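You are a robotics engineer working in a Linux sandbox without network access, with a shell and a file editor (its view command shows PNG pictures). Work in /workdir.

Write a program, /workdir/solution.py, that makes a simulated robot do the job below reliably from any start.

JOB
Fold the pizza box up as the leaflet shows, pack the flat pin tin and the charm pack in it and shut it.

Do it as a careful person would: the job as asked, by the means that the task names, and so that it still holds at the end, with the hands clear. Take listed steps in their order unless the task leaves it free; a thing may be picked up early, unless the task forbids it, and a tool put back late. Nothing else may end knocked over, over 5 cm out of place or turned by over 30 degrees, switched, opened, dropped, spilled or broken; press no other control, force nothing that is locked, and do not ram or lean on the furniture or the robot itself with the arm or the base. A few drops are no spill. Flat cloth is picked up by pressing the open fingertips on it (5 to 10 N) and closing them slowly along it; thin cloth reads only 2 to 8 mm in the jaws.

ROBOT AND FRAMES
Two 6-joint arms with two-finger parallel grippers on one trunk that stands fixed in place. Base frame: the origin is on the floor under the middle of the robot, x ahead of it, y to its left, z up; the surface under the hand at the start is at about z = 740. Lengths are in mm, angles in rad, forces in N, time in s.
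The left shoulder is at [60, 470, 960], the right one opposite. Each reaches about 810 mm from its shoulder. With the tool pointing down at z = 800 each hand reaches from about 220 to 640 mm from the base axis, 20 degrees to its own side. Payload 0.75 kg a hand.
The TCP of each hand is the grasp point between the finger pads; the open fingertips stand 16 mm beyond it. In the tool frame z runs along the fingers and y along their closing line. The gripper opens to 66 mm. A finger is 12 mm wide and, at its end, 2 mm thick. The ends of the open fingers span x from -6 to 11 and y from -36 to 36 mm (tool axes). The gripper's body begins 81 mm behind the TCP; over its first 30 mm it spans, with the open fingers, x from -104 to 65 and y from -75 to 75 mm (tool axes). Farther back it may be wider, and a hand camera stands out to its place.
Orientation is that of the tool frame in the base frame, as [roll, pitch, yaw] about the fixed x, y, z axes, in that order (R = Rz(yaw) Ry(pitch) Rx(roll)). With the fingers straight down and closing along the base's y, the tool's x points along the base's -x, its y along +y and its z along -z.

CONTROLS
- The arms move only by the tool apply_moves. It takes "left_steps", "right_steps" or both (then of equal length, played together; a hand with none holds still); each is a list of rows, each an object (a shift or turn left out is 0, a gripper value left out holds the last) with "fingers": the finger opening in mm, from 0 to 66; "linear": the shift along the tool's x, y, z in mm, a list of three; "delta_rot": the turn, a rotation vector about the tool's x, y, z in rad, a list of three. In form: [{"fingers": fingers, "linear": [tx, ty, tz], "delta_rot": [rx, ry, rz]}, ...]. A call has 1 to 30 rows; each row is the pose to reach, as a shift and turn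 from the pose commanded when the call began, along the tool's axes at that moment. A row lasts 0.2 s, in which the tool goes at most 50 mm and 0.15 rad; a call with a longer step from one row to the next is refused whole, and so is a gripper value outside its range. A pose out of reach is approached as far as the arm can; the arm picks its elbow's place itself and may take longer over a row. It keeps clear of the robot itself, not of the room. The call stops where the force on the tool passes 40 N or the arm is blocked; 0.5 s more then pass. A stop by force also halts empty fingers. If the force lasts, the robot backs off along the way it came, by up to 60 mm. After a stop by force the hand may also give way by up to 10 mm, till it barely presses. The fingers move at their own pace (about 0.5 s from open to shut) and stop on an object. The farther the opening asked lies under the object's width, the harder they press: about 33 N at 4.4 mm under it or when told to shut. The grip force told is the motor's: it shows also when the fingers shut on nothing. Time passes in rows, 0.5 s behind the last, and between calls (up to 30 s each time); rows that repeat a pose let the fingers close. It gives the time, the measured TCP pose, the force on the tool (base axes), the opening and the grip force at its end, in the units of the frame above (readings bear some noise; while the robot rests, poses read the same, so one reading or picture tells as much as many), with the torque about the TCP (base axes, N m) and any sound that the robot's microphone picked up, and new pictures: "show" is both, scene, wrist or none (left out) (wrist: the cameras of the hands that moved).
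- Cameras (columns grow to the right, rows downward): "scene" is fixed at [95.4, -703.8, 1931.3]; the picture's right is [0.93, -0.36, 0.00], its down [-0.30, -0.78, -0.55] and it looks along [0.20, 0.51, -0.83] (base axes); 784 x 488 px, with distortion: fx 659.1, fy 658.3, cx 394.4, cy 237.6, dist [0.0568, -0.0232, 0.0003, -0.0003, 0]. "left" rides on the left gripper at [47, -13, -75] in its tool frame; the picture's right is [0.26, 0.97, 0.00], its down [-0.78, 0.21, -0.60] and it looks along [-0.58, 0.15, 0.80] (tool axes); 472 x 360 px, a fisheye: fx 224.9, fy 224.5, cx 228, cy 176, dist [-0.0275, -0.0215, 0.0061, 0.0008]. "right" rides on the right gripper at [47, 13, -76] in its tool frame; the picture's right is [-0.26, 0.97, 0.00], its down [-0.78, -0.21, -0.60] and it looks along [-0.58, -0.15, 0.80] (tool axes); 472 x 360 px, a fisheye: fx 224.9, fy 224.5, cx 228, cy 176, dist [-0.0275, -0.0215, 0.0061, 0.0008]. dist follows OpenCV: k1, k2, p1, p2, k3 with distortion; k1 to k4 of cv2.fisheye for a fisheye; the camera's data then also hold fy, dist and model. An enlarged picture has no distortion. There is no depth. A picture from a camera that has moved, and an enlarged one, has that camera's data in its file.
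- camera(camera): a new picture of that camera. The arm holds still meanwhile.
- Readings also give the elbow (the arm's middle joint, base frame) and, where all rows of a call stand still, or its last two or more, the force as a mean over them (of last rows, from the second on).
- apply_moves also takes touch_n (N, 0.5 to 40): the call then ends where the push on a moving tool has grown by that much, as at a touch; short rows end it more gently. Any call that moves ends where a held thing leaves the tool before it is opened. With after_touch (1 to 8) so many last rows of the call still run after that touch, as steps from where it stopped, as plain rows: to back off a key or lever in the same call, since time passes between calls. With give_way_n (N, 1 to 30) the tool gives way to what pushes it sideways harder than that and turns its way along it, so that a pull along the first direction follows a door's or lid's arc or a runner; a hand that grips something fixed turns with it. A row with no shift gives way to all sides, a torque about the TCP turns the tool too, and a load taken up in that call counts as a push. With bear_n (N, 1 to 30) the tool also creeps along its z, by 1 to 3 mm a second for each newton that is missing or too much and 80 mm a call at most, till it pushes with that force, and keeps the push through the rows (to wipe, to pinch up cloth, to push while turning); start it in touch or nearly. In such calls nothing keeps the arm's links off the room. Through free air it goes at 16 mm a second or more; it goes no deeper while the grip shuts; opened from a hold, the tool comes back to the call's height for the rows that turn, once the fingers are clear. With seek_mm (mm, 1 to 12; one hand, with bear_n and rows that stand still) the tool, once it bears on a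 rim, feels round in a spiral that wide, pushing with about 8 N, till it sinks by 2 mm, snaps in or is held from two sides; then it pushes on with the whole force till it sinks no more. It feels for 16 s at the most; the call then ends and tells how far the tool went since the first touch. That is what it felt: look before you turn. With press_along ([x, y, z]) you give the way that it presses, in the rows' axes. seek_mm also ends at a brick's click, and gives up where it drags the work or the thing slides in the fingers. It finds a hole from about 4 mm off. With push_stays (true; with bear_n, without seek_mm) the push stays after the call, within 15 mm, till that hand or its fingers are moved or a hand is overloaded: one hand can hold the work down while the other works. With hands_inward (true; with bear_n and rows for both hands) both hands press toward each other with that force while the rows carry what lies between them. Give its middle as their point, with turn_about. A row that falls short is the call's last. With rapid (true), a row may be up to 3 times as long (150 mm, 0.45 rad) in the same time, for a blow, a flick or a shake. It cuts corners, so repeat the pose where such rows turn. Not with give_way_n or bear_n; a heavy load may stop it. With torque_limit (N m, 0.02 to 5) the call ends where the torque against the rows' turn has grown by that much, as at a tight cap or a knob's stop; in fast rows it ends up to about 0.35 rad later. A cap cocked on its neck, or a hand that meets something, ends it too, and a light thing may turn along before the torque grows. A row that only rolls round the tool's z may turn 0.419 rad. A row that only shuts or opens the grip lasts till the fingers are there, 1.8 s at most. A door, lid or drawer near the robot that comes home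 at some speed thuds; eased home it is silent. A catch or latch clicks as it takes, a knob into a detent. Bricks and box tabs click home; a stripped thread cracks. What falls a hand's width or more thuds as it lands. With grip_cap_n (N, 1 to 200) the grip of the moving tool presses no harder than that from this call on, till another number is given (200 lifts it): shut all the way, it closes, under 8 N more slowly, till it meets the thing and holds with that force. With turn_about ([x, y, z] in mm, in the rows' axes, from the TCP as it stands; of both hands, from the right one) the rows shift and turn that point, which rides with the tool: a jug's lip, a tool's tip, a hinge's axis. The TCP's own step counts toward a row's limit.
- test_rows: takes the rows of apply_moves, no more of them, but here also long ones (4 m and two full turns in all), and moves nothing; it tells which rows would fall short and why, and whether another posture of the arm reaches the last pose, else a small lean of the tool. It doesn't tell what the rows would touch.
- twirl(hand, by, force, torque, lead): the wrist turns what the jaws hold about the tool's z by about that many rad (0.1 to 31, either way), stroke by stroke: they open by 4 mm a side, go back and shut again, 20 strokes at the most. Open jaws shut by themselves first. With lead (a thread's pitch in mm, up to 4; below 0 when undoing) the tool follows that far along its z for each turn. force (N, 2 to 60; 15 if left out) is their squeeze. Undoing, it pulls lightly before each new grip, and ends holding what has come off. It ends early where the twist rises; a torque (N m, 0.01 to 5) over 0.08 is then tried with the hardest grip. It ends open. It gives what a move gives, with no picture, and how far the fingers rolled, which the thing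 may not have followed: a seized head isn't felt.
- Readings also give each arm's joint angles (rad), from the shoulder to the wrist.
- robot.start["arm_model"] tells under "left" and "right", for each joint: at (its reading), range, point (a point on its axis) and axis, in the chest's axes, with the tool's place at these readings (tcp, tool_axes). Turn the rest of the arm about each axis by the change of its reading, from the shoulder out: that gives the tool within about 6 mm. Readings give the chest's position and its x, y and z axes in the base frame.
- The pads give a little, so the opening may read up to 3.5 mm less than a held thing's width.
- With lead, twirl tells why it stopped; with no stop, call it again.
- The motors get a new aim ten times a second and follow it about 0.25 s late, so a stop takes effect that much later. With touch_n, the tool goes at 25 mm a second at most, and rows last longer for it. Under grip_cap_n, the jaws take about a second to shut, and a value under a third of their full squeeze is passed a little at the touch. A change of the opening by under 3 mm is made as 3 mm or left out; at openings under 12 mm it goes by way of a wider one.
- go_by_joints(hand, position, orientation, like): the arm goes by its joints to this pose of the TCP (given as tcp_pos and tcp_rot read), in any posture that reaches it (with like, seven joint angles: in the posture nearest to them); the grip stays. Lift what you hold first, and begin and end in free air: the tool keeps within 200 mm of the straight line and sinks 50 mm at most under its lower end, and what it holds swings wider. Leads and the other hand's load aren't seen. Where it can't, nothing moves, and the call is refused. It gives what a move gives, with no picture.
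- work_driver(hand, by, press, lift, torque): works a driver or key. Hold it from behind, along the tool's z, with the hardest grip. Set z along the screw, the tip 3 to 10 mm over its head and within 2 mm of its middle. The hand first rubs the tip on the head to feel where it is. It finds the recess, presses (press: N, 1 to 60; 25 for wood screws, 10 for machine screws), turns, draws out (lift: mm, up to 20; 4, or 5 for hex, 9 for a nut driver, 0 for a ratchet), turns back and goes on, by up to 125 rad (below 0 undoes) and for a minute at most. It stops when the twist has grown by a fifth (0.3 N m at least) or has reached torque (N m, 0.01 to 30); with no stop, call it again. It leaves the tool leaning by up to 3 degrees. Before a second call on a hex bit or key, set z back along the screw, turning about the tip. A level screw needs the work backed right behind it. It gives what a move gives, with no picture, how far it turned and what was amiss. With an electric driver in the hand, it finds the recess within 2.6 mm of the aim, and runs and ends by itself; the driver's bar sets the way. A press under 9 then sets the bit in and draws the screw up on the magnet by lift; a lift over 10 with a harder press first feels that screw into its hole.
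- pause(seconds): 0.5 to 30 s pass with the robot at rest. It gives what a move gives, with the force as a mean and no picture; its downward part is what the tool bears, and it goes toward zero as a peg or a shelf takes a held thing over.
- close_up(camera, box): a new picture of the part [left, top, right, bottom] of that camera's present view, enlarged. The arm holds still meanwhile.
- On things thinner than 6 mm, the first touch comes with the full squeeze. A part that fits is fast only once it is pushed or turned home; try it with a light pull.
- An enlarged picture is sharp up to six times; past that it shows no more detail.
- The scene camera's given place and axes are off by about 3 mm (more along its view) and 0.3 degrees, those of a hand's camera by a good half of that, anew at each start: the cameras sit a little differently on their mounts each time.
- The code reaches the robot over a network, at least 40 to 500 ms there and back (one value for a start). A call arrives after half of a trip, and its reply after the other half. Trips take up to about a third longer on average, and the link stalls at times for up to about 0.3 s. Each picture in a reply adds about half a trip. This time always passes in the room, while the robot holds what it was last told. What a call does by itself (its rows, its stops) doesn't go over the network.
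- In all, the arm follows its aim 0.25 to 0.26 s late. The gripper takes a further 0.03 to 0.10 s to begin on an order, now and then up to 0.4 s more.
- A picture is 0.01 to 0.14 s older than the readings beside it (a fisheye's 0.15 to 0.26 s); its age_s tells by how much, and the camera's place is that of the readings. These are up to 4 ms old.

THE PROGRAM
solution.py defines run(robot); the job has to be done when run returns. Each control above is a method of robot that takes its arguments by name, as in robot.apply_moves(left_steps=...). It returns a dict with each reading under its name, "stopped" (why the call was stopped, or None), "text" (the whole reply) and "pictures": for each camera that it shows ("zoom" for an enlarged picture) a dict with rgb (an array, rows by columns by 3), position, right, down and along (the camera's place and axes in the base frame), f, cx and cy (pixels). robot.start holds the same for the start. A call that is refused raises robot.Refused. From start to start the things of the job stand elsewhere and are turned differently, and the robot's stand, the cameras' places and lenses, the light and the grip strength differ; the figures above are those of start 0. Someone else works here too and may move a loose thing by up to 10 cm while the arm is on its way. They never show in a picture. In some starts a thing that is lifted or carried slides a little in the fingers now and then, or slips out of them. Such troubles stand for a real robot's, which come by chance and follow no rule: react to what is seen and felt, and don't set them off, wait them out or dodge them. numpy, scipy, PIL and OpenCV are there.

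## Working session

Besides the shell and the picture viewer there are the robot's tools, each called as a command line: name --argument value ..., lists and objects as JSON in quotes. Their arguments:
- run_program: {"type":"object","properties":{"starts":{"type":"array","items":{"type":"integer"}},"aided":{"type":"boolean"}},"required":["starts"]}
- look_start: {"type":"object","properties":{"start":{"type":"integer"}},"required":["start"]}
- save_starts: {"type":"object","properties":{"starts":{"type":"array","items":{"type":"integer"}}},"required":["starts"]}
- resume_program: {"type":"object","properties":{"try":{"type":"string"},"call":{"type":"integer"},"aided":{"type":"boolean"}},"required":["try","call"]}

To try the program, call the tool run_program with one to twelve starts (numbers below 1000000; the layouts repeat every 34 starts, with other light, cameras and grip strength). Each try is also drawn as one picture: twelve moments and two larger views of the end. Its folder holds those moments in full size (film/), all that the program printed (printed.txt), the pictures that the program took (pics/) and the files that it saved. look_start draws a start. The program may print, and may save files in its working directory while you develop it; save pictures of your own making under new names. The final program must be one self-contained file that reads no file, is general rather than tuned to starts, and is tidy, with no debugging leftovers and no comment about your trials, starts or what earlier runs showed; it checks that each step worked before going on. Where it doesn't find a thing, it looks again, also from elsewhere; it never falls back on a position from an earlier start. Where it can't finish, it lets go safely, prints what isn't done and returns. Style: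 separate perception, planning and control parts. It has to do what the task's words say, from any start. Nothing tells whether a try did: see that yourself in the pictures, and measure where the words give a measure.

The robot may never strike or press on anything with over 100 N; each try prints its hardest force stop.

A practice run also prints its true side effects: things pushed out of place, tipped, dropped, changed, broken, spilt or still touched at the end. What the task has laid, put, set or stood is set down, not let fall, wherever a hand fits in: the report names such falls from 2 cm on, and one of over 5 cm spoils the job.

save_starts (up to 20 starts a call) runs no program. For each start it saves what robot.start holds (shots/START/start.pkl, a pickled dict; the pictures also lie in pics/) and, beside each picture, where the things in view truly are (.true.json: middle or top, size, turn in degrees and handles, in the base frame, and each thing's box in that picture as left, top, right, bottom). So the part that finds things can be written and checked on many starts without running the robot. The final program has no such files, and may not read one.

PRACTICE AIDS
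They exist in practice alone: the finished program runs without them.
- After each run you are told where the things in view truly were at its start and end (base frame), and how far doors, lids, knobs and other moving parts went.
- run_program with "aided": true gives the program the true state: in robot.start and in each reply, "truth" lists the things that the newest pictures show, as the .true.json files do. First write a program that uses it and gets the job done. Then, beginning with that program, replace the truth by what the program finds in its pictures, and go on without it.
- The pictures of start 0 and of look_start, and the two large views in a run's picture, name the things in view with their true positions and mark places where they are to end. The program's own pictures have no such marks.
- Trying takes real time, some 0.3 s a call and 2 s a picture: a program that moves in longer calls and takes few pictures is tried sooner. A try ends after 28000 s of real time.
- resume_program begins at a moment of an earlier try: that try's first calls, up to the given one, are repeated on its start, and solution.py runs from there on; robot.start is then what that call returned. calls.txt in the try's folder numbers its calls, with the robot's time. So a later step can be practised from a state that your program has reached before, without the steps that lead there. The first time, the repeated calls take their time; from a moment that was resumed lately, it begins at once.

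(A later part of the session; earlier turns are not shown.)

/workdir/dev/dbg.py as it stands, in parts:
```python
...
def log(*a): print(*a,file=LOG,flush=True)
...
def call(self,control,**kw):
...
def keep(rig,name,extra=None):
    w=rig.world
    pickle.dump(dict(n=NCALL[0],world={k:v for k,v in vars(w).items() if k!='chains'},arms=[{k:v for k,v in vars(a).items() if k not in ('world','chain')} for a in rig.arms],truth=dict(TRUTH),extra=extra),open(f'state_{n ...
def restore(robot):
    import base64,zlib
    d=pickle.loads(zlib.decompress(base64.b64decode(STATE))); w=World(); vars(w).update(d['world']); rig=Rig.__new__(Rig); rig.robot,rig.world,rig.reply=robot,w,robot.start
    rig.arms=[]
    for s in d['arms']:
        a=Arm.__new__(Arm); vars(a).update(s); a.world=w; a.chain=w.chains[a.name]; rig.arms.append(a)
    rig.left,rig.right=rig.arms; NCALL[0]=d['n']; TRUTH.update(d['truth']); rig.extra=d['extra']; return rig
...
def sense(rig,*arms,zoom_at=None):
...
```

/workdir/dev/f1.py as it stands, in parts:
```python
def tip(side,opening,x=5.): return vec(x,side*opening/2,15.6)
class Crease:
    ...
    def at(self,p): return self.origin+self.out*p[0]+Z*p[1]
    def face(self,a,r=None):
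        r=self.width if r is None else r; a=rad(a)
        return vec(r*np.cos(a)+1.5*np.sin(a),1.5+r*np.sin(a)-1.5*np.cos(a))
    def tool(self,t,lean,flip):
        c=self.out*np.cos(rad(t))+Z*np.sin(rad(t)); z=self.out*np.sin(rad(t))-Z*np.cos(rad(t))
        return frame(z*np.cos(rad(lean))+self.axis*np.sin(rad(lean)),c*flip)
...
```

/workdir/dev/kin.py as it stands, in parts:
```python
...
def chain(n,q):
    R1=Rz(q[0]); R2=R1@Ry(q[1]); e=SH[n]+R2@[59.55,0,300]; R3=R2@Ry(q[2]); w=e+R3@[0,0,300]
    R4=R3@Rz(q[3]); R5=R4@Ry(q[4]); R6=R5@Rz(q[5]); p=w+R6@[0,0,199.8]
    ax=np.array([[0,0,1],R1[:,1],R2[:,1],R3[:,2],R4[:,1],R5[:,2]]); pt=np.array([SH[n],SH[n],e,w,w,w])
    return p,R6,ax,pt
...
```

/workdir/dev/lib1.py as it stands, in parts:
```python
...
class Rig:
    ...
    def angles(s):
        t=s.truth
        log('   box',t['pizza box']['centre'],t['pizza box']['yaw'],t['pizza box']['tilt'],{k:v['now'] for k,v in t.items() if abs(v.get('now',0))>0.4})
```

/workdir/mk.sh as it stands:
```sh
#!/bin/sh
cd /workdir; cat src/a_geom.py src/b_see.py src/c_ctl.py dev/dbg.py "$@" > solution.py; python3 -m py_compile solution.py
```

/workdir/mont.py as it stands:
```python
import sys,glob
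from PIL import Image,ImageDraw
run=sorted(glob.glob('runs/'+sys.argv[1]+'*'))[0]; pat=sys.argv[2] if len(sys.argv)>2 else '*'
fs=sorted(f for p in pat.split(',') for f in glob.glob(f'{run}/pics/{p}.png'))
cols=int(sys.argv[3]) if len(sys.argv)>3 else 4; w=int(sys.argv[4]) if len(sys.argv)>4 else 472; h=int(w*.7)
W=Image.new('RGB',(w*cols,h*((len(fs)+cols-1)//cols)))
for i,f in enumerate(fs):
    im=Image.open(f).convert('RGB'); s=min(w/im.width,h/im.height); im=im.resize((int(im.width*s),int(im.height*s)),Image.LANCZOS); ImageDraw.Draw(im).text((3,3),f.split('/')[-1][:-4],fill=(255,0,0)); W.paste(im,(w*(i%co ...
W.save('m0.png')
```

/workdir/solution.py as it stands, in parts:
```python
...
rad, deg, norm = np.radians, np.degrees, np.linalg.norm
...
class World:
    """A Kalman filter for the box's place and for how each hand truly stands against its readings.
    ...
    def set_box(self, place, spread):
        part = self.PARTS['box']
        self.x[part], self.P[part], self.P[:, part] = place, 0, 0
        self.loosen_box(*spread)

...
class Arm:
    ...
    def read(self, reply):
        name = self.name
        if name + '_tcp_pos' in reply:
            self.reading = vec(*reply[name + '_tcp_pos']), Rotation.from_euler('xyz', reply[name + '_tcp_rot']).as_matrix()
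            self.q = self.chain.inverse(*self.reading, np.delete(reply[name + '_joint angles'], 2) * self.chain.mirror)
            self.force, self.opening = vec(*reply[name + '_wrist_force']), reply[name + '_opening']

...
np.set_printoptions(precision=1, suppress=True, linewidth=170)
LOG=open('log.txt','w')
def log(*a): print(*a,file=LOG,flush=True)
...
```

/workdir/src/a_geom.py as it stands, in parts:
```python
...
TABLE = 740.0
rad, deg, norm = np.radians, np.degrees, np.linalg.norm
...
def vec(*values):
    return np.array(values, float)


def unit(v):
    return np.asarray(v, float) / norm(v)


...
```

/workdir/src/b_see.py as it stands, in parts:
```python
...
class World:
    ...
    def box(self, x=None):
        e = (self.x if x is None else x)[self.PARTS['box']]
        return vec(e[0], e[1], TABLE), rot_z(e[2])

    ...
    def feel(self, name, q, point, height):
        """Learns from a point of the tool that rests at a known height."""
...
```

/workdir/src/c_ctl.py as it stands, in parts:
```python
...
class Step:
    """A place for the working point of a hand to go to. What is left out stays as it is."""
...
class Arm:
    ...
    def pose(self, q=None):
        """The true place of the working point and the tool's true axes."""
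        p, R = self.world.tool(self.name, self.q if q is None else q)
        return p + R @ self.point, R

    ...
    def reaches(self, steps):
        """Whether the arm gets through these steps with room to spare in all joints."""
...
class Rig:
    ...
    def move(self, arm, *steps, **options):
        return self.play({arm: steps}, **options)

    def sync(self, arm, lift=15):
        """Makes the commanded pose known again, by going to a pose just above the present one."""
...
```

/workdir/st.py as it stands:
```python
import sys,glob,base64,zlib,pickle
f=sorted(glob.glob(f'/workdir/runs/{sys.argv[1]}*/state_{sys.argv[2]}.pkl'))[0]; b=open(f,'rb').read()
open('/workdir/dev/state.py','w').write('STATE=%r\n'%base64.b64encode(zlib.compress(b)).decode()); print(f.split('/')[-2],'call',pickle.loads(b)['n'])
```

```bash
cd /workdir && cat > dev/f6.py <<'E'
def first_pass(rig,arm,name,along,d,tmax,N=28,cap=22,side=4,bias=1.,parts=3):
    w=rig.world; cr=Crease(w,name,along); W=cr.width; I=vec(-d,3)
    path=[]
    for a in np.arange(0,90,2.):
        v=cr.face(a)-I; t=deg(np.arctan2(v[1],v[0]))
        if t>tmax: break
        path.append((a,t,norm(v)))
    u=unit((cr.origin-arm.chain.shoulder)*(1,1,0)); sgn=np.sign(u@cr.axis); flip=1 if cr.tool(0,0,1)[:,0]@u<0 else -1
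    for lean_ in range(0,50,5):
        x=5. if lean_==0 else 10.
        def step(I,t,g,**k): return Step(cr.at(I),cr.tool(t,sgn*lean_,flip),point=tip(-flip,g,x),**k)
        a,t,g=path[0]; g0=min(66,g+4); t-=bias
        press=[step(I+(0,28),t+8,g0,fingers=g0),step(I+(0,7),t,g0,pace=12),step(I+(0,5),t,g0,pace=4),step(I,t,g0,pace=4),Step(push=-(N-4)*Z)]
        load=-N*Z-side*cr.out
        fold=[step(I,t,g,fingers=g-12,push=load,wait=6)]+[step(I,t,g,fingers=max(g-12,0)) for a,t,g in path[1:]]
        rest=.6*(path[-1][0]-20); back=[p for p in path[::-2] if p[0]>=rest]; a,t,g=back[-1]
        back=[step(I,t,g,fingers=min(g+4,66),push=-Z*10) for a,t,g in back]
        back+=[step(I+(0,3),t,g,push=0*Z,pace=4),step(I+(0,3),t,66,fingers=66),step(I+(0,55),10,66,pace=25)]
        if arm.reaches(press+fold+back): break
    log(f'-- first {name} d {d} to {path[-1][0]:.0f} tilt {path[-1][1]:.0f} lean {lean_}')
    ok=rig.move(arm,*press,tag='press'); w.feel(arm.name,arm.q,arm.point,TABLE+3)
    ok=ok and rig.move(arm,fold[0],grip_cap_n=cap,tag='grip'); log('  grasp',rig.reply[arm.name+'_grasp_force'],'want',path[0][2])
    for k in np.array_split(np.arange(1,len(fold)),parts):
        if not ok: break
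        ok=rig.move(arm,*[fold[i] for i in k],tag='fold'); log('  grasp',rig.reply[arm.name+'_grasp_force'],'want',np.array(path[k[-1]])); rig.call('camera',camera=arm.name)
    if not ok: rig.sync(arm,3); back=[Step(push=0*Z,fingers=min(66,arm.opening+4)),Step(arm.pose()[0]+20*Z,pace=5),Step(fingers=66,wait=1),back[-1]]
    if not rig.move(arm,*back): rig.sync(arm,3); rig.move(arm,*back[-2:],tag='recover')
E
cat > dev/e23.py <<'E'
def run(robot):
    rig=restore(robot); L,R=rig.arms; w=rig.world; o,B=w.box()
    first_pass(rig,R,'flap',0,21,40); sense(rig,R)
    first_pass(rig,R,'wing-',-250,5,44); sense(rig,R)
    first_pass(rig,R,'wing+',-250,13,44); sense(rig,R)
    keep(rig,'first')
E
python3 st.py 048 flap; ./mk.sh dev/state.py dev/f1.py dev/f3.py dev/f6.py dev/e23.py
```

```text
048_start22 call 228
```

resume_program --try "048_start22" --call 228 --aided true

```text
start 22: the program ran to its end; ended at 544 s after 23 calls; force stops 2, the hardest at 48 N; side effects: none; picture: runs/049_start22/film.png
truly, at the start (base frame, mm): pizza box middle [440.0, -40.0, 741.0], turned -180.0 degrees; flat pin tin middle [493.0, 300.0, 756.0], turned -125.0 degrees; pizza box inside top [440.0, -42.0, 743.0], turned -180.0 degrees; charm pack middle [574.0, 252.0, 756.0], turned -116.0 degrees; pizza box inner wall middle [440.0, 136.0, 741.0], turned to 0.0 degrees (shut 90.0, open 0.0); notions board middle [533.0, 276.0, 744.0], turned -121.0 degrees; pizza box wall top middle [440.0, 109.0, 741.0], turned to -0.0 degrees (shut 90.0, open 0.0); pizza box right side middle [324.0, -40.0, 741.0], turned to 0.0 degrees (shut 90.0, open 0.0); pizza box right back ear middle [324.0, -161.0, 741.0], turned to 0.0 degrees (shut 90.0, open 0.0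); pizza box front wall middle [440.0, 81.0, 741.0], turned to -0.0 degrees (shut 90.0, open 0.0); pizza box back wall middle [440.0, -162.0, 741.0], turned to -0.0 degrees (shut 90.0, open 0.0); pizza box right front ear middle [324.0, 82.0, 741.0], turned to -0.0 degrees (shut 90.0, open 0.0); pizza box left front ear middle [556.0, 82.0, 741.0], turned to -0.0 degrees (shut 90.0, open 0.0); pizza box right lid wing middle [334.0, -281.0, 741.0], turned to 0.0 degrees (shut 90.0, open 0.0); pizza box lid middle [440.0, -278.0, 741.0], turned to 0.0 degrees (shut 90.0, open 0.0); pizza box left side middle [556.0, -40.0, 741.0], turned to 0.0 degrees (shut 90.0, open 0.0)
truly, at the end (base frame, mm): pizza box middle [411.0, -53.0, 742.0], turned 177.0 degrees; flat pin tin middle [493.0, 300.0, 756.0], turned -125.0 degrees; pizza box inside top [411.0, -55.0, 743.0], turned 177.0 degrees; charm pack middle [574.0, 252.0, 756.0], turned -116.0 degrees; pizza box left lid wing middle [505.0, -299.0, 742.0], turned to 0.5 degrees (shut 90.0, open 0.0); pizza box lid middle [399.0, -290.0, 741.0], turned to 0.0 degrees (shut 90.0, open 0.0); pizza box left back ear middle [470.0, -150.0, 766.0], turned to 89.7 degrees (shut 90.0, open 0.0); pizza box wall top middle [416.0, 40.0, 790.0], turned to 91.2 degrees (shut 90.0, open 0.0); pizza box lid flap middle [393.0, -401.0, 742.0], turned to 0.1 degrees (shut 90.0, open 0.0); pizza box back wall middle [405.0, -174.0, 742.0], turned to -0.0 degrees (shut 90.0, open 0.0); pizza box right front ear middle [354.0, 43.0, 766.0], turned to 89.6 degrees (shut 90.0, open 0.0); pizza box front wall middle [417.0, 43.0, 766.0], turned to 89.4 degrees (shut 90.0, open 0.0); pizza box inner wall middle [416.0, 36.0, 766.0], turned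 to 88.0 degrees (shut 90.0, open 0.0); pizza box right lid wing middle [292.0, -288.0, 742.0], turned to 0.0 degrees (shut 90.0, open 0.0); pizza box right back ear middle [342.0, -144.0, 766.0], turned to 88.2 degrees (shut 90.0, open 0.0); pizza box left side middle [503.0, -58.0, 766.0], turned to 89.5 degrees (shut 90.0, open 0.0)
truly, parts that move: pizza box inner wall turns from 90 (shut) to 0 (open) degrees: 0 at the start, 0 to 100 on the way, 88 at the end; pizza box wall top turns from 90 (shut) to 0 (open) degrees: -0 at the start, -0 to 91.2 on the way, 91.2 at the end; pizza box right side turns from 90 (shut) to 0 (open) degrees: 0 at the start, 0 to 89.5 on the way, 89.5 at the end; pizza box right back ear turns from 90 (shut) to 0 (open) degrees: 0 at the start, 0 to 88.5 on the way, 88.2 at the end; pizza box front wall turns from 90 (shut) to 0 (open) degrees: -0 at the start, -0 to 90.6 on the way, 89.4 at the end; pizza box back wall turns from 90 (shut) to 0 (open) degrees: -0 at the start, -0.2 to -0 on the way, -0 at the end; pizza box right front ear turns from 90 (shut) to 0 (open) degrees: -0 at the start, -0 to 90.6 on the way, 89.6 at the end; pizza box left front ear turns from 90 (shut) to 0 (open) degrees: -0 at the start, -0 to 89.6 on the way, 89.6 at the end
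```

```bash
cd /workdir && cat runs/049_start22/log.txt | cut -c1-200
```

```text
-- first flap d 21 to 62 tilt 39 lean 0
#229 r press aim [  -0.  -307.7    3. ] err [-0.3 -0.3  1.7] rot [-0.1 -0.  -0.3] F [-0.7  1.4 28.6] o 65.1
  !#230 stopped in row 5 (right hand): the force on the tool passed its limit  |  on the tool passed its limit at 40 N (the readings are from after the stop); the commanded pose is now the measured on
#230 r grip aim [  -0.8 -317.3    3. ] err [0. 0. 0.] rot [0. 0. 0.] F [-0.8  0.9  3.6] o 49.8
  grasp 1.3 want 61.573127255321374
  #233 T box=[418.0, -54.0, 742.0] 178.0 0 inner wall=88.0 wall top=91.2 -side=89.5 -back ear=88.2 front wall=89.4 -front ear=89.6 +front ear=89.6 +side=89.5 +back ear=89.7
-- first wing- d 5 to 52 tilt 44 lean 0
#235 r press aim [ -82.3 -250.     3. ] err [-0.3 -0.7  0.3] rot [-0. -0.  0.] F [ 3.8 -0.5 28.6] o 49.4
  !#236 stopped in row 2 (right hand): the force on the tool passed its limit  |  on the tool passed its limit at 48 N (the readings are from after the stop); the commanded pose is now the measured on
#236 r grip aim [ -88.8 -250.1    2.3] err [0. 0. 0.] rot [0. 0. 0.] F [-0.6 -0.7  0.6] o 38.7
  grasp 0.1 want 45.79836241613886
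  #239 T box=[417.0, -54.0, 742.0] 179.0 0
-- first wing+ d 13 to 60 tilt 44 lean 0
#241 r press aim [  74.3 -250.     3. ] err [2.4 0.1 1. ] rot [-0.  -0.5 -0.1] F [-19.6  -5.6  22.9] o 55.4
#242 r grip aim [  74.3 -250.     3. ] err [ 3.9 -0.8  0.1] rot [ 0.2 -0.7  0. ] F [19.8  5.1 13.1] o 41.9
  grasp 1.2 want 53.783733600411196
#243 r fold aim [  74.3 -250.     3. ] err [-1.1 -1.2 -1.4] rot [ 0.3  0.  -0.2] F [17.9  4.6 11.3] o 39.3
  grasp 0.0 want [20.  12.  52.9]
  #244 T box=[415.0, -54.0, 742.0] 178.0 0
#245 r fold aim [  74.3 -250.     3. ] err [-2.3 -1.8 -2. ] rot [-0.1  0.5 -0.7] F [15.5  5.3 10.5] o 38.7
  grasp 0.1 want [40.  27.5 50.9]
  #246 T box=[414.0, -53.0, 742.0] 177.0 0
#247 r fold aim [  74.3 -250.     3. ] err [-3.4 -0.1 -3.2] rot [ 0.5  1.  -0.2] F [ 4.3 -1.8 29.2] o 31.6
  grasp 0.1 want [60.  43.6 47.8]
  #248 T box=[413.0, -53.0, 742.0] 177.0 0
  #250 T box=[411.0, -53.0, 742.0] 177.0 0
== state first at call 251
```

```bash
cd /workdir && cat > dev/e23.py <<'E'
def run(robot):
    rig=restore(robot); L,R=rig.arms; w=rig.world; o,B=w.box()
    k=dict(N=24,cap=17,side=6,bias=-1.1)
    first_pass(rig,R,'flap',0,21,40,**k); sense(rig,R)
    first_pass(rig,R,'wing-',-250,7,44,**k); sense(rig,R)
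    first_pass(rig,R,'wing+',-250,13,44,**k); sense(rig,R)
    keep(rig,'first')
E
./mk.sh dev/state.py dev/f1.py dev/f3.py dev/f6.py dev/e23.py
```

```text
(no output)
```

resume_program --try "048_start22" --call 228 --aided true

```text
start 22: the program ran to its end; ended at 568 s after 33 calls; force stops 0; side effects: none; picture: runs/050_start22/film.png
truly, at the start (base frame, mm): pizza box middle [440.0, -40.0, 741.0], turned -180.0 degrees; flat pin tin middle [493.0, 300.0, 756.0], turned -125.0 degrees; pizza box inside top [440.0, -42.0, 743.0], turned -180.0 degrees; charm pack middle [574.0, 252.0, 756.0], turned -116.0 degrees; pizza box inner wall middle [440.0, 136.0, 741.0], turned to 0.0 degrees (shut 90.0, open 0.0); notions board middle [533.0, 276.0, 744.0], turned -121.0 degrees; pizza box wall top middle [440.0, 109.0, 741.0], turned to -0.0 degrees (shut 90.0, open 0.0); pizza box right side middle [324.0, -40.0, 741.0], turned to 0.0 degrees (shut 90.0, open 0.0); pizza box right back ear middle [324.0, -161.0, 741.0], turned to 0.0 degrees (shut 90.0, open 0.0); pizza box front wall middle [440.0, 81.0, 741.0], turned to -0.0 degrees (shut 90.0, open 0.0); pizza box back wall middle [440.0, -162.0, 741.0], turned to -0.0 degrees (shut 90.0, open 0.0); pizza box right front ear middle [324.0, 82.0, 741.0], turned to -0.0 degrees (shut 90.0, open 0.0); pizza box left front ear middle [556.0, 82.0, 741.0], turned to -0.0 degrees (shut 90.0, open 0.0); pizza box right lid wing middle [334.0, -281.0, 741.0], turned to 0.0 degrees (shut 90.0, open 0.0); pizza box lid middle [440.0, -278.0, 741.0], turned to 0.0 degrees (shut 90.0, open 0.0); pizza box left side middle [556.0, -40.0, 741.0], turned to 0.0 degrees (shut 90.0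, open 0.0)
truly, at the end (base frame, mm): pizza box middle [420.0, -46.0, 742.0], turned 178.0 degrees; flat pin tin middle [493.0, 300.0, 756.0], turned -125.0 degrees; pizza box inside top [420.0, -48.0, 743.0], turned 178.0 degrees; charm pack middle [574.0, 252.0, 756.0], turned -116.0 degrees; pizza box left lid wing middle [519.0, -290.0, 742.0], turned to 0.2 degrees (shut 90.0, open 0.0); pizza box lid middle [413.0, -283.0, 741.0], turned to 0.0 degrees (shut 90.0, open 0.0); pizza box left back ear middle [481.0, -141.0, 766.0], turned to 89.5 degrees (shut 90.0, open 0.0); pizza box lid flap middle [410.0, -394.0, 746.0], turned to 12.5 degrees (shut 90.0, open 0.0); pizza box wall top middle [423.0, 47.0, 790.0], turned to 91.2 degrees (shut 90.0, open 0.0); pizza box back wall middle [416.0, -167.0, 742.0], turned to -0.0 degrees (shut 90.0, open 0.0); pizza box front wall middle [423.0, 51.0, 766.0], turned to 89.4 degrees (shut 90.0, open 0.0); pizza box inner wall middle [422.0, 44.0, 766.0], turned to 88.0 degrees (shut 90.0, open 0.0); pizza box left front ear middle [485.0, 45.0, 766.0], turned to 89.6 degrees (shut 90.0, open 0.0); pizza box right lid wing middle [307.0, -284.0, 745.0], turned to 9.3 degrees (shut 90.0, open 0.0); pizza box right back ear middle [353.0, -138.0, 766.0], turned to 88.0 degrees (shut 90.0, open 0.0); pizza box right side middle [328.0, -44.0, 766.0], turned to 89.5 degrees (shut 90.0, open 0.0)
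truly, parts that move: pizza box inner wall turns from 90 (shut) to 0 (open) degrees: 0 at the start, 0 to 88 on the way, 88 at the end; pizza box wall top turns from 90 (shut) to 0 (open) degrees: -0 at the start, -0 to 91.2 on the way, 91.2 at the end; pizza box right side turns from 90 (shut) to 0 (open) degrees: 0 at the start, 0 to 89.5 on the way, 89.5 at the end; pizza box right back ear turns from 90 (shut) to 0 (open) degrees: 0 at the start, 0 to 88.2 on the way, 88 at the end; pizza box front wall turns from 90 (shut) to 0 (open) degrees: -0 at the start, -0 to 89.4 on the way, 89.4 at the end; pizza box back wall turns from 90 (shut) to 0 (open) degrees: -0 at the start, -0.1 to -0 on the way, -0 at the end; pizza box right front ear turns from 90 (shut) to 0 (open) degrees: -0 at the start, -0 to 89.6 on the way, 89.6 at the end; pizza box left front ear turns from 90 (shut) to 0 (open) degrees: -0 at the start, -0 to 89.6 on the way, 89.6 at the end
```

```bash
cd /workdir && cat runs/050_start22/log.txt | cut -c1-200
```

```text
-- first flap d 21 to 62 tilt 39 lean 0
#229 r press aim [  -0.  -307.7    3. ] err [-0.5  0.2  0.3] rot [ 0.1 -0.1 -0. ] F [-0.8 -0.8 19.5] o 66.0
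#230 r grip aim [  -0.  -307.7    3. ] err [-0.7 -0.6  0.2] rot [ 0.1 -0.2 -0.1] F [-8.5 -8.9 26.1] o 61.3
  grasp 15.4 want 61.573127255321374
#231 r fold aim [  -0.  -307.7    3. ] err [-0.4 -0.7  0.3] rot [ 0.3 -0.1 -0.2] F [-13.   -9.9  25.3] o 60.1
  grasp 12.5 want [22.  11.7 60.4]
  #232 T box=[418.0, -55.0, 742.0] 178.0 0 inner wall=88.0 wall top=91.2 -side=89.5 -back ear=88.2 front wall=89.4 -front ear=89.6 +front ear=89.6 +side=89.5 +back ear=89.7 lid flap=20.4
#233 r fold aim [  -0.  -307.7    3. ] err [-0.8  2.1 -2. ] rot [ 0.7 -0.3 -0.4] F [-10.1  -8.7  21.2] o 43.9
  grasp 0.1 want [42.  25.2 57.6]
  #234 T box=[418.0, -51.0, 742.0] 178.0 0 lid flap=12.5
#235 r fold aim [  -0.  -307.7    3. ] err [-1.1  0.7 -2.3] rot [ 0.6  0.3 -0.3] F [-10.8 -12.6  22.1] o 42.6
  grasp 0.0 want [62.  39.1 53.2]
  #238 T box=[419.0, -48.0, 742.0] 178.0 0
-- first wing- d 7 to 54 tilt 44 lean 0
#240 r press aim [ -80.3 -250.     3. ] err [ 0.1 -0.1  0. ] rot [ 0.  -0.1 -0.2] F [-0.1 -0.9 20.6] o 51.4
#241 r grip aim [ -80.3 -250.     3. ] err [-0.5 -0.4 -0.2] rot [ 0.  0. -0.] F [-14.9  -5.6  23.9] o 46.6
  grasp 16.8 want 47.794246515663374
#242 r fold aim [ -80.3 -250.     3. ] err [-0.6 -0.  -0. ] rot [-0.  -0.2  0.1] F [-17.5  -6.6  23.8] o 45.9
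  grasp 14.9 want [18.  11.8 47.2]
  #243 T box=[418.0, -48.0, 742.0] 178.0 0 -lid wing=16.7
#244 r fold aim [ -80.3 -250.     3. ] err [ 4.3 -0.7 -2.8] rot [ 0.1 -1.1  0.2] F [-10.9  -3.3  16.3] o 32.5
  grasp 0.0 want [36.  27.5 46. ]
  #245 T -lid wing=9.3
#246 r fold aim [ -80.3 -250.     3. ] err [ 3.4 -0.9 -3.6] rot [-0.  -1.1  0.1] F [-15.3  -4.5  18.9] o 31.0
  grasp 0.0 want [54.  43.5 44.3]
  #249 T box=[420.0, -47.0, 742.0] 179.0 0
-- first wing+ d 13 to 60 tilt 44 lean 0
#251 r press aim [  74.3 -250.     3. ] err [ 1.8 -0.5  0.1] rot [ 0.1 -0.4  0.3] F [-4.7 -1.8 19.2] o 59.2
#252 r grip aim [  74.3 -250.     3. ] err [ 1.5 -0.4  0.2] rot [ 0.2 -0.3  0.1] F [18.3  4.3 12.2] o 51.8
  grasp 16.7 want 53.783733600411196
#253 r fold aim [  74.3 -250.     3. ] err [-5.  -0.3 -0.7] rot [-0.1  0.9 -0.2] F [11.5  2.3 15. ] o 40.0
  grasp 0.0 want [20.  12.  52.9]
  #254 T box=[421.0, -46.0, 742.0] 179.0 0
#255 r fold aim [  74.3 -250.     3. ] err [-3.2 -0.9 -1.7] rot [ 0.1  0.7 -0.4] F [10.9  3.9 11.4] o 38.9
  grasp 0.0 want [40.  27.5 50.9]
#257 r fold aim [  74.3 -250.     3. ] err [-3.3  0.6 -2.7] rot [ 0.6  0.8 -0.2] F [ 3.5 -0.7 26.8] o 31.6
  grasp 0.1 want [60.  43.6 47.8]
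  #258 T box=[421.0, -46.0, 742.0] 178.0 0
  #260 T box=[420.0, -46.0, 742.0] 178.0 0
== state first at call 261
```

```bash
cd /workdir && cat > dev/f6.py <<'E'
def stroke2(cr,a0,target,tmax=47):
    """inner tip; rows of (angle, tilt, opening, slides)"""
    E=cr.face(a0); I=vec(-min(62.3-E[0],44),3); s=E[1]-np.interp(a0,(10,40,70),(.9,2,20)); out=[]; t=None; slides=False
    for a in np.linspace(a0,target,int((target-a0)/3)+2):
        v=cr.face(a)-I; slides=slides or (t is not None and a-t>56)
        if slides:
            u=cr.face(a,cr.width-10)-I; t=min(t+2,tmax,max(deg(np.arctan2(u[1],u[0])),t-3))
        else:
            t=deg(np.arctan2(v[1],v[0])-np.arcsin(s/norm(v)))
            if t>tmax: break
        c=vec(np.cos(rad(t)),np.sin(rad(t))); n=vec(np.sin(rad(a)),-np.cos(rad(a)))
        if v@c<5: break
        out.append((a,t,v@c if a-t<90 else (v@n)/(c@n),slides))
    return I,out
def pinch(rig,arm,name,along,target,N=24):
    w=rig.world; cr=Crease(w,name,along); a0=max(deg(w.angles.get(name,0)),0); flat=a0<3
    I,path=stroke2(cr,a0,26 if flat else target)
    u=unit((cr.origin-arm.chain.shoulder)*(1,1,0)); sgn=np.sign(u@cr.axis); flip=1 if cr.tool(0,0,1)[:,0]@u<0 else -1
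    for lean_ in range(0,50,5):
        x=5. if lean_==0 else 10.
        def step(I,t,g,**k): return Step(cr.at(I),cr.tool(t,sgn*lean_,flip),point=tip(-flip,g,x),**k)
        a,t,g,_=path[0]; top=cr.face(a0)[1]
        come=[step(I+(0,top+25),t+6,66,fingers=66),step(I+(0,8),t,66,pace=12)]
        probe=[step(I+(0,5),-5.5,66,pace=4),step(I+(0,2.8),-5.5,66,pace=4),Step(push=-7*Z,wait=1)]
        press=[step(I+(0,3),t+2,66,pace=4,push=0*Z),step(I,t+2,66,pace=4),Step(push=-(N-4)*Z)]
        load=-N*Z-5*cr.out
        fold=[step(I,t,66,pace=4),step(I,t,g,fingers=g-10,push=load,wait=6)]+[step(I,t,g,fingers=max(g-(3 if sl else 10),0)) for a,t,g,sl in path[1:]]; fold[-1].wait=2
        rest=max(.6*(path[-1][0]-20),a0); back=[p for p in path[::-2] if p[0]>=rest]; a,t,g,_=back[-1]
        back=[step(I,t,g,fingers=min(g+3,66),push=-Z*10) for a,t,g,_ in back]
        off=vec(max(cr.face(rest-8)[0]+6-66,I[0]),8)
        back+=[step(I+(0,3),t,g,push=0*Z,pace=4),step(I+(0,3),t,66,fingers=66),step(off,min(t,8),66,pace=10),step(off+(0,55),10,66,pace=25)]
        if arm.reaches(come+press+fold+back): break
    log(f'-- pinch {name} from {a0:.0f} d {-I[0]:.0f} to {path[-1][0]:.0f} tilt {path[-1][1]:.0f} g {path[-1][2]:.1f} lean {lean_}')
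    if a0<8:
        ok=rig.move(arm,*come,*probe); pt=tip(flip,arm.opening,x); p,R=w.tool(arm.name,arm.q); log('  table miss',round((p+R@pt)[2]-TABLE,2)); w.feel(arm.name,arm.q,pt,TABLE); come=[]
    ok=rig.move(arm,*come,*press,tag='press'); w.feel(arm.name,arm.q,arm.point,TABLE+3)
    ok=ok and rig.move(arm,*fold,grip_cap_n=17 if a0<25 else 20,tag='fold'); G=rig.reply[arm.name+'_grasp_force']; log('  grasp',G)
    rig.call('camera',camera=arm.name)
    if not ok: rig.sync(arm,3)
    if not ok or (a0<25 and G<5): back=[Step(push=0*Z,fingers=min(66,arm.opening+4)),Step(arm.pose()[0]+20*Z,pace=5),Step(fingers=66,wait=1),back[-1]]
    if not rig.move(arm,*back): rig.sync(arm,3); rig.move(arm,*back[-2:],tag='recover')
def fold2(rig,arm,name,along,target,enough):
    for i in range(6):
        if deg(rig.world.angles.get(name,0))>enough: break
        pinch(rig,arm,name,along,target); sense(rig,arm)
E
cat > dev/e23.py <<'E'
def run(robot):
    rig=restore(robot); L,R=rig.arms; w=rig.world; o,B=w.box()
    fold2(rig,R,'flap',0,172,90); keep(rig,'flap')
    fold2(rig,R,'wing+',-245,165,86); keep(rig,'wing1')
    fold2(rig,R,'wing-',-245,165,86); keep(rig,'wings')
E
./mk.sh dev/state.py dev/f1.py dev/f3.py dev/f6.py dev/e23.py; cat > /tmp/t.py <<'E'
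exec(open('solution.py').read().replace("LOG=open('log.txt','w')","LOG=None"))
w=World(); w.set_box(vec(400,0,0),(1,1))
for n in ('flap','side+'):
  cr=Crease(w,n,0); a0=0
  for i in range(5):
    I,p=stroke2(cr,a0,26 if a0<3 else 172); print(n,round(a0),I,[tuple(np.round(x[:3]).astype(int).tolist()) for x in p[::6]+p[-1:]]); a0=.6*(p[-1][0]-12.5)
E
python3 /tmp/t.py
```

```text
flap 0 [-21.8   3. ] [(0, -2, 62), (17, 9, 62), (26, 15, 61)]
flap 8 [-22.   3.] [(8, -2, 62), (26, 10, 61), (44, 21, 58), (62, 33, 54), (80, 45, 49), (80, 45, 49)]
flap 40 [-30.4   3. ] [(40, -1, 62), (58, 8, 57), (76, 19, 51), (94, 31, 45), (112, 43, 37), (130, 47, 26), (148, 47, 17), (160, 47, 11)]
flap 89 [-44.   3.] [(89, 19, 57), (106, 31, 49), (124, 41, 38), (142, 41, 28), (160, 33, 19), (172, 21, 13)]
flap 96 [-44.   3.] [(96, 21, 52), (113, 33, 44), (131, 42, 34), (149, 40, 24), (166, 27, 16), (172, 21, 13)]
side+ 0 [-12.8   3. ] [(0, -2, 62), (17, 12, 62), (26, 19, 61)]
side+ 8 [-13.1   3. ] [(8, -2, 62), (26, 12, 61), (44, 27, 59), (62, 41, 56), (68, 46, 55)]
side+ 33 [-20.   3.] [(33, -1, 62), (51, 11, 58), (69, 23, 53), (86, 34, 47), (104, 46, 40), (122, 47, 27), (139, 47, 13), (145, 47, 12)]
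side+ 80 [-44.   3.] [(80, 16, 65), (98, 28, 57), (115, 40, 47), (133, 47, 34), (151, 47, 22), (166, 47, 12)]
side+ 92 [-44.   3.] [(92, 19, 57), (110, 31, 48), (128, 43, 37), (145, 47, 26), (163, 47, 14), (166, 47, 12)]
```

resume_program --try "048_start22" --call 228 --aided true

```text
start 22: the program ran to its end; ended at 816 s after 122 calls; force stops 1, the hardest at 40 N; side effects: swap box lid is still touched; picture: runs/051_start22/film.png
truly, at the start (base frame, mm): pizza box middle [440.0, -40.0, 741.0], turned -180.0 degrees; flat pin tin middle [493.0, 300.0, 756.0], turned -125.0 degrees; pizza box inside top [440.0, -42.0, 743.0], turned -180.0 degrees; charm pack middle [574.0, 252.0, 756.0], turned -116.0 degrees; pizza box inner wall middle [440.0, 136.0, 741.0], turned to 0.0 degrees (shut 90.0, open 0.0); notions board middle [533.0, 276.0, 744.0], turned -121.0 degrees; pizza box wall top middle [440.0, 109.0, 741.0], turned to -0.0 degrees (shut 90.0, open 0.0); pizza box right side middle [324.0, -40.0, 741.0], turned to 0.0 degrees (shut 90.0, open 0.0); pizza box right back ear middle [324.0, -161.0, 741.0], turned to 0.0 degrees (shut 90.0, open 0.0); pizza box front wall middle [440.0, 81.0, 741.0], turned to -0.0 degrees (shut 90.0, open 0.0); pizza box back wall middle [440.0, -162.0, 741.0], turned to -0.0 degrees (shut 90.0, open 0.0); pizza box right front ear middle [324.0, 82.0, 741.0], turned to -0.0 degrees (shut 90.0, open 0.0); pizza box left front ear middle [556.0, 82.0, 741.0], turned to -0.0 degrees (shut 90.0, open 0.0); pizza box right lid wing middle [334.0, -281.0, 741.0], turned to 0.0 degrees (shut 90.0, open 0.0); pizza box lid middle [440.0, -278.0, 741.0], turned to 0.0 degrees (shut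 90.0, open 0.0); pizza box left side middle [556.0, -40.0, 741.0], turned to 0.0 degrees (shut 90.0, open 0.0)
truly, at the end (base frame, mm): pizza box middle [427.0, -6.0, 843.0], turned 176.0 degrees; flat pin tin middle [493.0, 300.0, 756.0], turned -125.0 degrees; pizza box inside top [426.0, -8.0, 844.0], turned 176.0 degrees; charm pack middle [574.0, 252.0, 756.0], turned -116.0 degrees; pizza box right lid wing middle [318.0, -240.0, 792.0], turned to 15.8 degrees (shut 90.0, open 0.0); pizza box wall top middle [409.0, 94.0, 872.0], turned to 91.1 degrees (shut 90.0, open 0.0); pizza box lid middle [402.0, -242.0, 855.0], turned to -4.2 degrees (shut 90.0, open 0.0); pizza box front wall middle [425.0, 93.0, 853.0], turned to 89.4 degrees (shut 90.0, open 0.0); pizza box inner wall middle [424.0, 86.0, 853.0], turned to 88.1 degrees (shut 90.0, open 0.0); pizza box lid flap middle [384.0, -330.0, 871.0], turned to 95.9 degrees (shut 90.0, open 0.0); pizza box right back ear middle [349.0, -92.0, 830.0], turned to 87.4 degrees (shut 90.0, open 0.0); pizza box left side middle [482.0, -7.0, 920.0], turned to 89.4 degrees (shut 90.0, open 0.0); pizza box back wall middle [411.0, -126.0, 854.0], turned to -2.8 degrees (shut 90.0, open 0.0); pizza box right side middle [341.0, 2.0, 803.0], turned to 89.4 degrees (shut 90.0, open 0.0); pizza box left lid wing middle [483.0, -250.0, 923.0], turned to 0.9 degrees (shut 90.0, open 0.0); pizza box left back ear middle [448.0, -98.0, 912.0], turned to 88.9 degrees (shut 90.0, open 0.0)
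truly, parts that move: pizza box inner wall turns from 90 (shut) to 0 (open) degrees: 0 at the start, 0 to 88.1 on the way, 88.1 at the end; pizza box wall top turns from 90 (shut) to 0 (open) degrees: -0 at the start, -0 to 91.2 on the way, 91.1 at the end; pizza box right side turns from 90 (shut) to 0 (open) degrees: 0 at the start, 0 to 89.5 on the way, 89.4 at the end; pizza box right back ear turns from 90 (shut) to 0 (open) degrees: 0 at the start, 0 to 88.2 on the way, 87.4 at the end; pizza box front wall turns from 90 (shut) to 0 (open) degrees: -0 at the start, -0 to 89.4 on the way, 89.4 at the end; pizza box back wall turns from 90 (shut) to 0 (open) degrees: -0 at the start, -2.8 to -0 on the way, -2.8 at the end; pizza box right front ear turns from 90 (shut) to 0 (open) degrees: -0 at the start, -0 to 89.6 on the way, 89.6 at the end; pizza box left front ear turns from 90 (shut) to 0 (open) degrees: -0 at the start, -0 to 89.6 on the way, 89.6 at the end
```

```bash
cd /workdir && cat runs/051_start22/log.txt | cut -c1-170 | grep -v ' press aim'
```

```text
-- pinch flap from -0 d 22 to 26 tilt 15 g 60.7 lean 0
  table miss 0.49
#231 r fold aim [  -0.  -306.9    3. ] err [ 1.  -1.3  0.1] rot [ 0.1 -0.2  0.1] F [-10.   -9.1  22.8] o 58.6
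  grasp 12.9
  #232 T box=[418.0, -55.0, 742.0] 178.0 0 inner wall=88.0 wall top=91.2 -side=89.5 -back ear=88.2 front wall=89.4 -front ear=89.6 +front ear=89.6 +side=89.5 +back ear=89
  #234 T box=[418.0, -54.0, 742.0] 178.0 0 lid flap=7.2
-- pinch flap from 7 d 22 to 79 tilt 46 g 48.9 lean 0
  table miss 0.58
  !#238 stopped in row 30 (right hand): the held thing left the tool; the comm | stopped in row 30 (right hand): the held thing left the tool; the commanded pose is now t
#238 r fold aim [  -0.5 -311.2    1.7] err [0. 0. 0.] rot [0. 0. 0.] F [-0.6 -1.1  4.8] o 40.8
  grasp 2.7
  #239 T box=[418.0, -44.0, 742.0] 178.0 0 lid flap=49.3
  #242 T lid flap=25.9
-- pinch flap from 26 d 25 to 154 tilt 47 g 11.7 lean 0
  !#246 stopped in row 14 (right hand): the force on the tool passed its limit |  on the tool passed its limit at 40 N (the readings are from after the stop); the command
#246 r fold aim [   0.9 -313.4   14.5] err [0. 0. 0.] rot [0. 0. 0.] F [ 0.9  1.2 -1.1] o 33.8
  grasp 0.0
  #247 T box=[416.0, -21.0, 742.0] 179.0 0 lid flap=35.5
-- pinch flap from 36 d 28 to 157 tilt 47 g 11.9 lean 0
#254 r fold aim [   0.  -300.2    3. ] err [-1.2 -1.  -0.6] rot [ 0.6  0.7 -0.5] F [ -4.1 -12.3  25.4] o 8.5
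  grasp 0.1
  #255 T box=[417.0, -22.0, 742.0] 179.0 0 lid flap=159.5
  #257 T box=[418.0, -16.0, 742.0] 179.0 0 lid flap=88.8
-- pinch flap from 89 d 44 to 172 tilt 21 g 12.7 lean 0
#261 r fold aim [   0.  -284.7    3. ] err [-0.5  0.3  0.7] rot [ 0.8 -0.1 -0.6] F [ 5.6 -0.8 18.8] o 14.5
  grasp 11.3
  #262 T box=[420.0, -9.0, 742.0] 179.0 0 lid flap=165.3
  #264 T box=[420.0, -5.0, 742.0] 179.0 0 lid flap=96.0
== state flap at call 265
-- pinch wing+ from 0 d 22 to 26 tilt 15 g 60.7 lean 0
  table miss 0.53
#268 r fold aim [  65.7 -245.     3. ] err [-3.7 -1.1 -1.1] rot [ 0.   0.6 -0.1] F [12.7  4.8 12.8] o 50.5
  grasp 0.0
  #269 T box=[421.0, -5.0, 742.0] 179.0 0
-- pinch wing+ from 0 d 22 to 26 tilt 15 g 60.7 lean 0
  table miss 0.01
#275 r fold aim [  65.7 -245.     3. ] err [-3.3 -1.2 -0.9] rot [ 0.1  0.4 -0.3] F [14.2  5.8 12.6] o 50.5
  grasp 0.2
  #276 T box=[422.0, -5.0, 742.0] 179.0 0
-- pinch wing+ from 0 d 22 to 26 tilt 15 g 60.7 lean 0
  table miss 0.21
#282 r fold aim [  65.7 -245.     3. ] err [-3.1 -1.1 -0.7] rot [-0.   0.5 -0.2] F [13.4  4.6 13.7] o 50.5
  grasp 0.0
-- pinch wing+ from 0 d 22 to 26 tilt 15 g 60.7 lean 0
  table miss 0.14
#289 r fold aim [  65.7 -245.     3. ] err [-1.9 -1.6 -1.1] rot [-0.   0.4 -0.3] F [16.   6.  11.3] o 49.5
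  grasp 0.1
  #290 T box=[421.0, -4.0, 742.0] 178.0 0
  #292 T box=[420.0, -4.0, 742.0] 178.0 0
-- pinch wing+ from 0 d 22 to 26 tilt 15 g 60.7 lean 0
  table miss -0.0
#296 r fold aim [  65.7 -245.     3. ] err [-0.9 -1.7 -1. ] rot [-0.   0.3 -0.4] F [17.1  7.2 11.8] o 49.0
  grasp 0.1
-- pinch wing+ from 1 d 22 to 26 tilt 15 g 60.7 lean 0
  table miss 0.01
#303 r fold aim [  65.7 -245.     3. ] err [-2.5 -1.8 -0.9] rot [-0.   0.5 -0.2] F [14.   4.  12.8] o 50.9
  grasp 0.1
== state wing1 at call 307
-- pinch wing- from 0 d 22 to 26 tilt 15 g 60.7 lean 0
  table miss 0.33
#310 r fold aim [ -65.7 -245.     3. ] err [ 1.5  0.4 -1. ] rot [ 0.3 -0.6  0.3] F [-10.   -4.5  17.6] o 49.0
  grasp 0.0
  #311 T box=[420.0, -3.0, 742.0] 178.0 0
-- pinch wing- from 0 d 22 to 26 tilt 15 g 60.7 lean 0
  table miss 0.11
#317 r fold aim [ -65.7 -245.     3. ] err [ 1.9 -0.1 -1.1] rot [ 0.2 -0.6  0.3] F [-12.1  -4.6  19.5] o 50.5
  grasp 0.1
-- pinch wing- from 1 d 22 to 26 tilt 14 g 60.7 lean 0
  table miss -0.1
#324 r fold aim [ -65.7 -245.     3. ] err [-0.7  0.5  0.1] rot [ 0.1 -0.6 -0. ] F [-15.8  -5.7  23.2] o 59.4
  grasp 14.8
  #325 T -lid wing=24.2
  #327 T box=[420.0, -4.0, 742.0] 178.0 0 -lid wing=6.9
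-- pinch wing- from 7 d 22 to 78 tilt 46 g 49.1 lean 0
  table miss 0.21
#332 r fold aim [ -65.6 -245.     3. ] err [-0.  -0.2 -4.4] rot [ 0.3 -0.9  0.4] F [-17.8  -5.3  17.7] o 34.9
  grasp 0.1
  #333 T box=[425.0, -2.0, 742.0] 179.0 0 -lid wing=15.5
  #335 T box=[424.0, -4.0, 835.0] 179.0 41 back wall=-2.6 lid=-4.3
  #336 T box=[423.0, -4.0, 838.0] 179.0 42
-- pinch wing- from 16 d 23 to 90 tilt 46 g 44.9 lean 0
#339 r fold aim [ -64.6 -245.     3. ] err [ 1.9 -0.5 -3.9] rot [ 0.4 -0.7  0.4] F [-15.1  -5.6  18.6] o 32.4
  grasp 0.1
  #340 T box=[426.0, -2.0, 742.0] 178.0 0 back wall=-0.0 lid=0.0
  #342 T box=[424.0, -4.0, 836.0] 178.0 39 back wall=-2.7 lid=-4.4
  #343 T box=[422.0, -4.0, 839.0] 178.0 41
-- pinch wing- from 16 d 23 to 91 tilt 46 g 44.7 lean 0
#346 r fold aim [ -64.5 -245.     3. ] err [ 1.8  0.  -3.2] rot [ 0.4 -1.   0.3] F [-15.6  -4.8  20. ] o 33.4
  grasp 0.0
  #347 T box=[432.0, -4.0, 742.0] 177.0 0 back wall=-0.0 lid=0.0
  #349 T box=[429.0, -6.0, 840.0] 176.0 38 back wall=-2.8 lid=-4.5
  #350 T box=[428.0, -6.0, 842.0] 176.0 40
== state wings at call 350
```

```bash
cd /workdir && ls runs/051_start22/pics/*.png | xargs -n1 basename | tr '\n' ' ' | tail -c 700; echo; python3 - <<'E'
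import glob,os
f=sorted(glob.glob('/workdir/runs/051_start22/pics/*_right.png'),key=lambda s:int(os.path.basename(s).split('_')[0]))
print([os.path.basename(x)[:3] for x in f])
import subprocess
subprocess.run(['python3','mont.py','051',','.join(os.path.basename(x) for x in f[-9:-3]+f[-20:-18]),'4','472'])
E
```

```text
288_scene.png 289_right.png 293_right.png 296_scene.png 297_right.png 301_right.png 304_scene.png 305_right.png 309_right.png 311_scene.png 312_right.png 316_right.png 318_scene.png 319_right.png 323_right.png 325_scene.png 326_right.png 330_right.png 332_scene.png 333_right.png 337_right.png 339_scene.png 340_right.png 344_right.png 346_scene.png 347_right.png 351_right.png 353_scene.png 354_right.png 358_right.png 360_scene.png 361_right.png 365_right.png 367_scene.png 368_right.png 372_right.png 374_scene.png 375_right.png 379_right.png 381_scene.png 382_right.png 387_right.png 389_scene.png 390_right.png 394_right.png 396_scene.png 397_right.png 401_right.png 403_scene.png 404_right.png 
['282', '286', '289', '293', '297', '301', '305', '309', '312', '316', '319', '323', '326', '330', '333', '337', '340', '344', '347', '351', '354', '358', '361', '365', '368', '372', '375', '379', '382', '387', '390', '394', '397', '401', '404']Traceback (most recent call last):
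    fh = fp.fileno()
         ^^^^^^^^^
AttributeError: '_idat' object has no attribute 'fileno'

During handling of the above exception, another exception occurred:

Traceback (most recent call last):
  File "/workdir/mont.py", line 9, in <module>
    W.save('m0.png')
    ~~~~~~^^^^^^^^^^
ValueError: cannot write empty image
```

View /workdir/m0.png

```bash
cd /workdir && cat mont.py; python3 mont.py 051 '319_r*,323_r*,326_r*,382_r*,387_r*,390_r*,394_r*,397_r*' 4 472
```

```text
import sys,glob
from PIL import Image,ImageDraw
run=sorted(glob.glob('runs/'+sys.argv[1]+'*'))[0]; pat=sys.argv[2] if len(sys.argv)>2 else '*'
fs=sorted(f for p in pat.split(',') for f in glob.glob(f'{run}/pics/{p}.png'))
cols=int(sys.argv[3]) if len(sys.argv)>3 else 4; w=int(sys.argv[4]) if len(sys.argv)>4 else 472; h=int(w*.7)
W=Image.new('RGB',(w*cols,h*((len(fs)+cols-1)//cols)))
for i,f in enumerate(fs):
    im=Image.open(f).convert('RGB'); s=min(w/im.width,h/im.height); im=im.resize((int(im.width*s),int(im.height*s)),Image.LANCZOS); ImageDraw.Draw(im).text((3,3),f.split('/')[-1][:-4],fill=(255,0,0)); W.paste(im,(w*(i%cols),h*(i//cols)))
W.save('m0.png')
```

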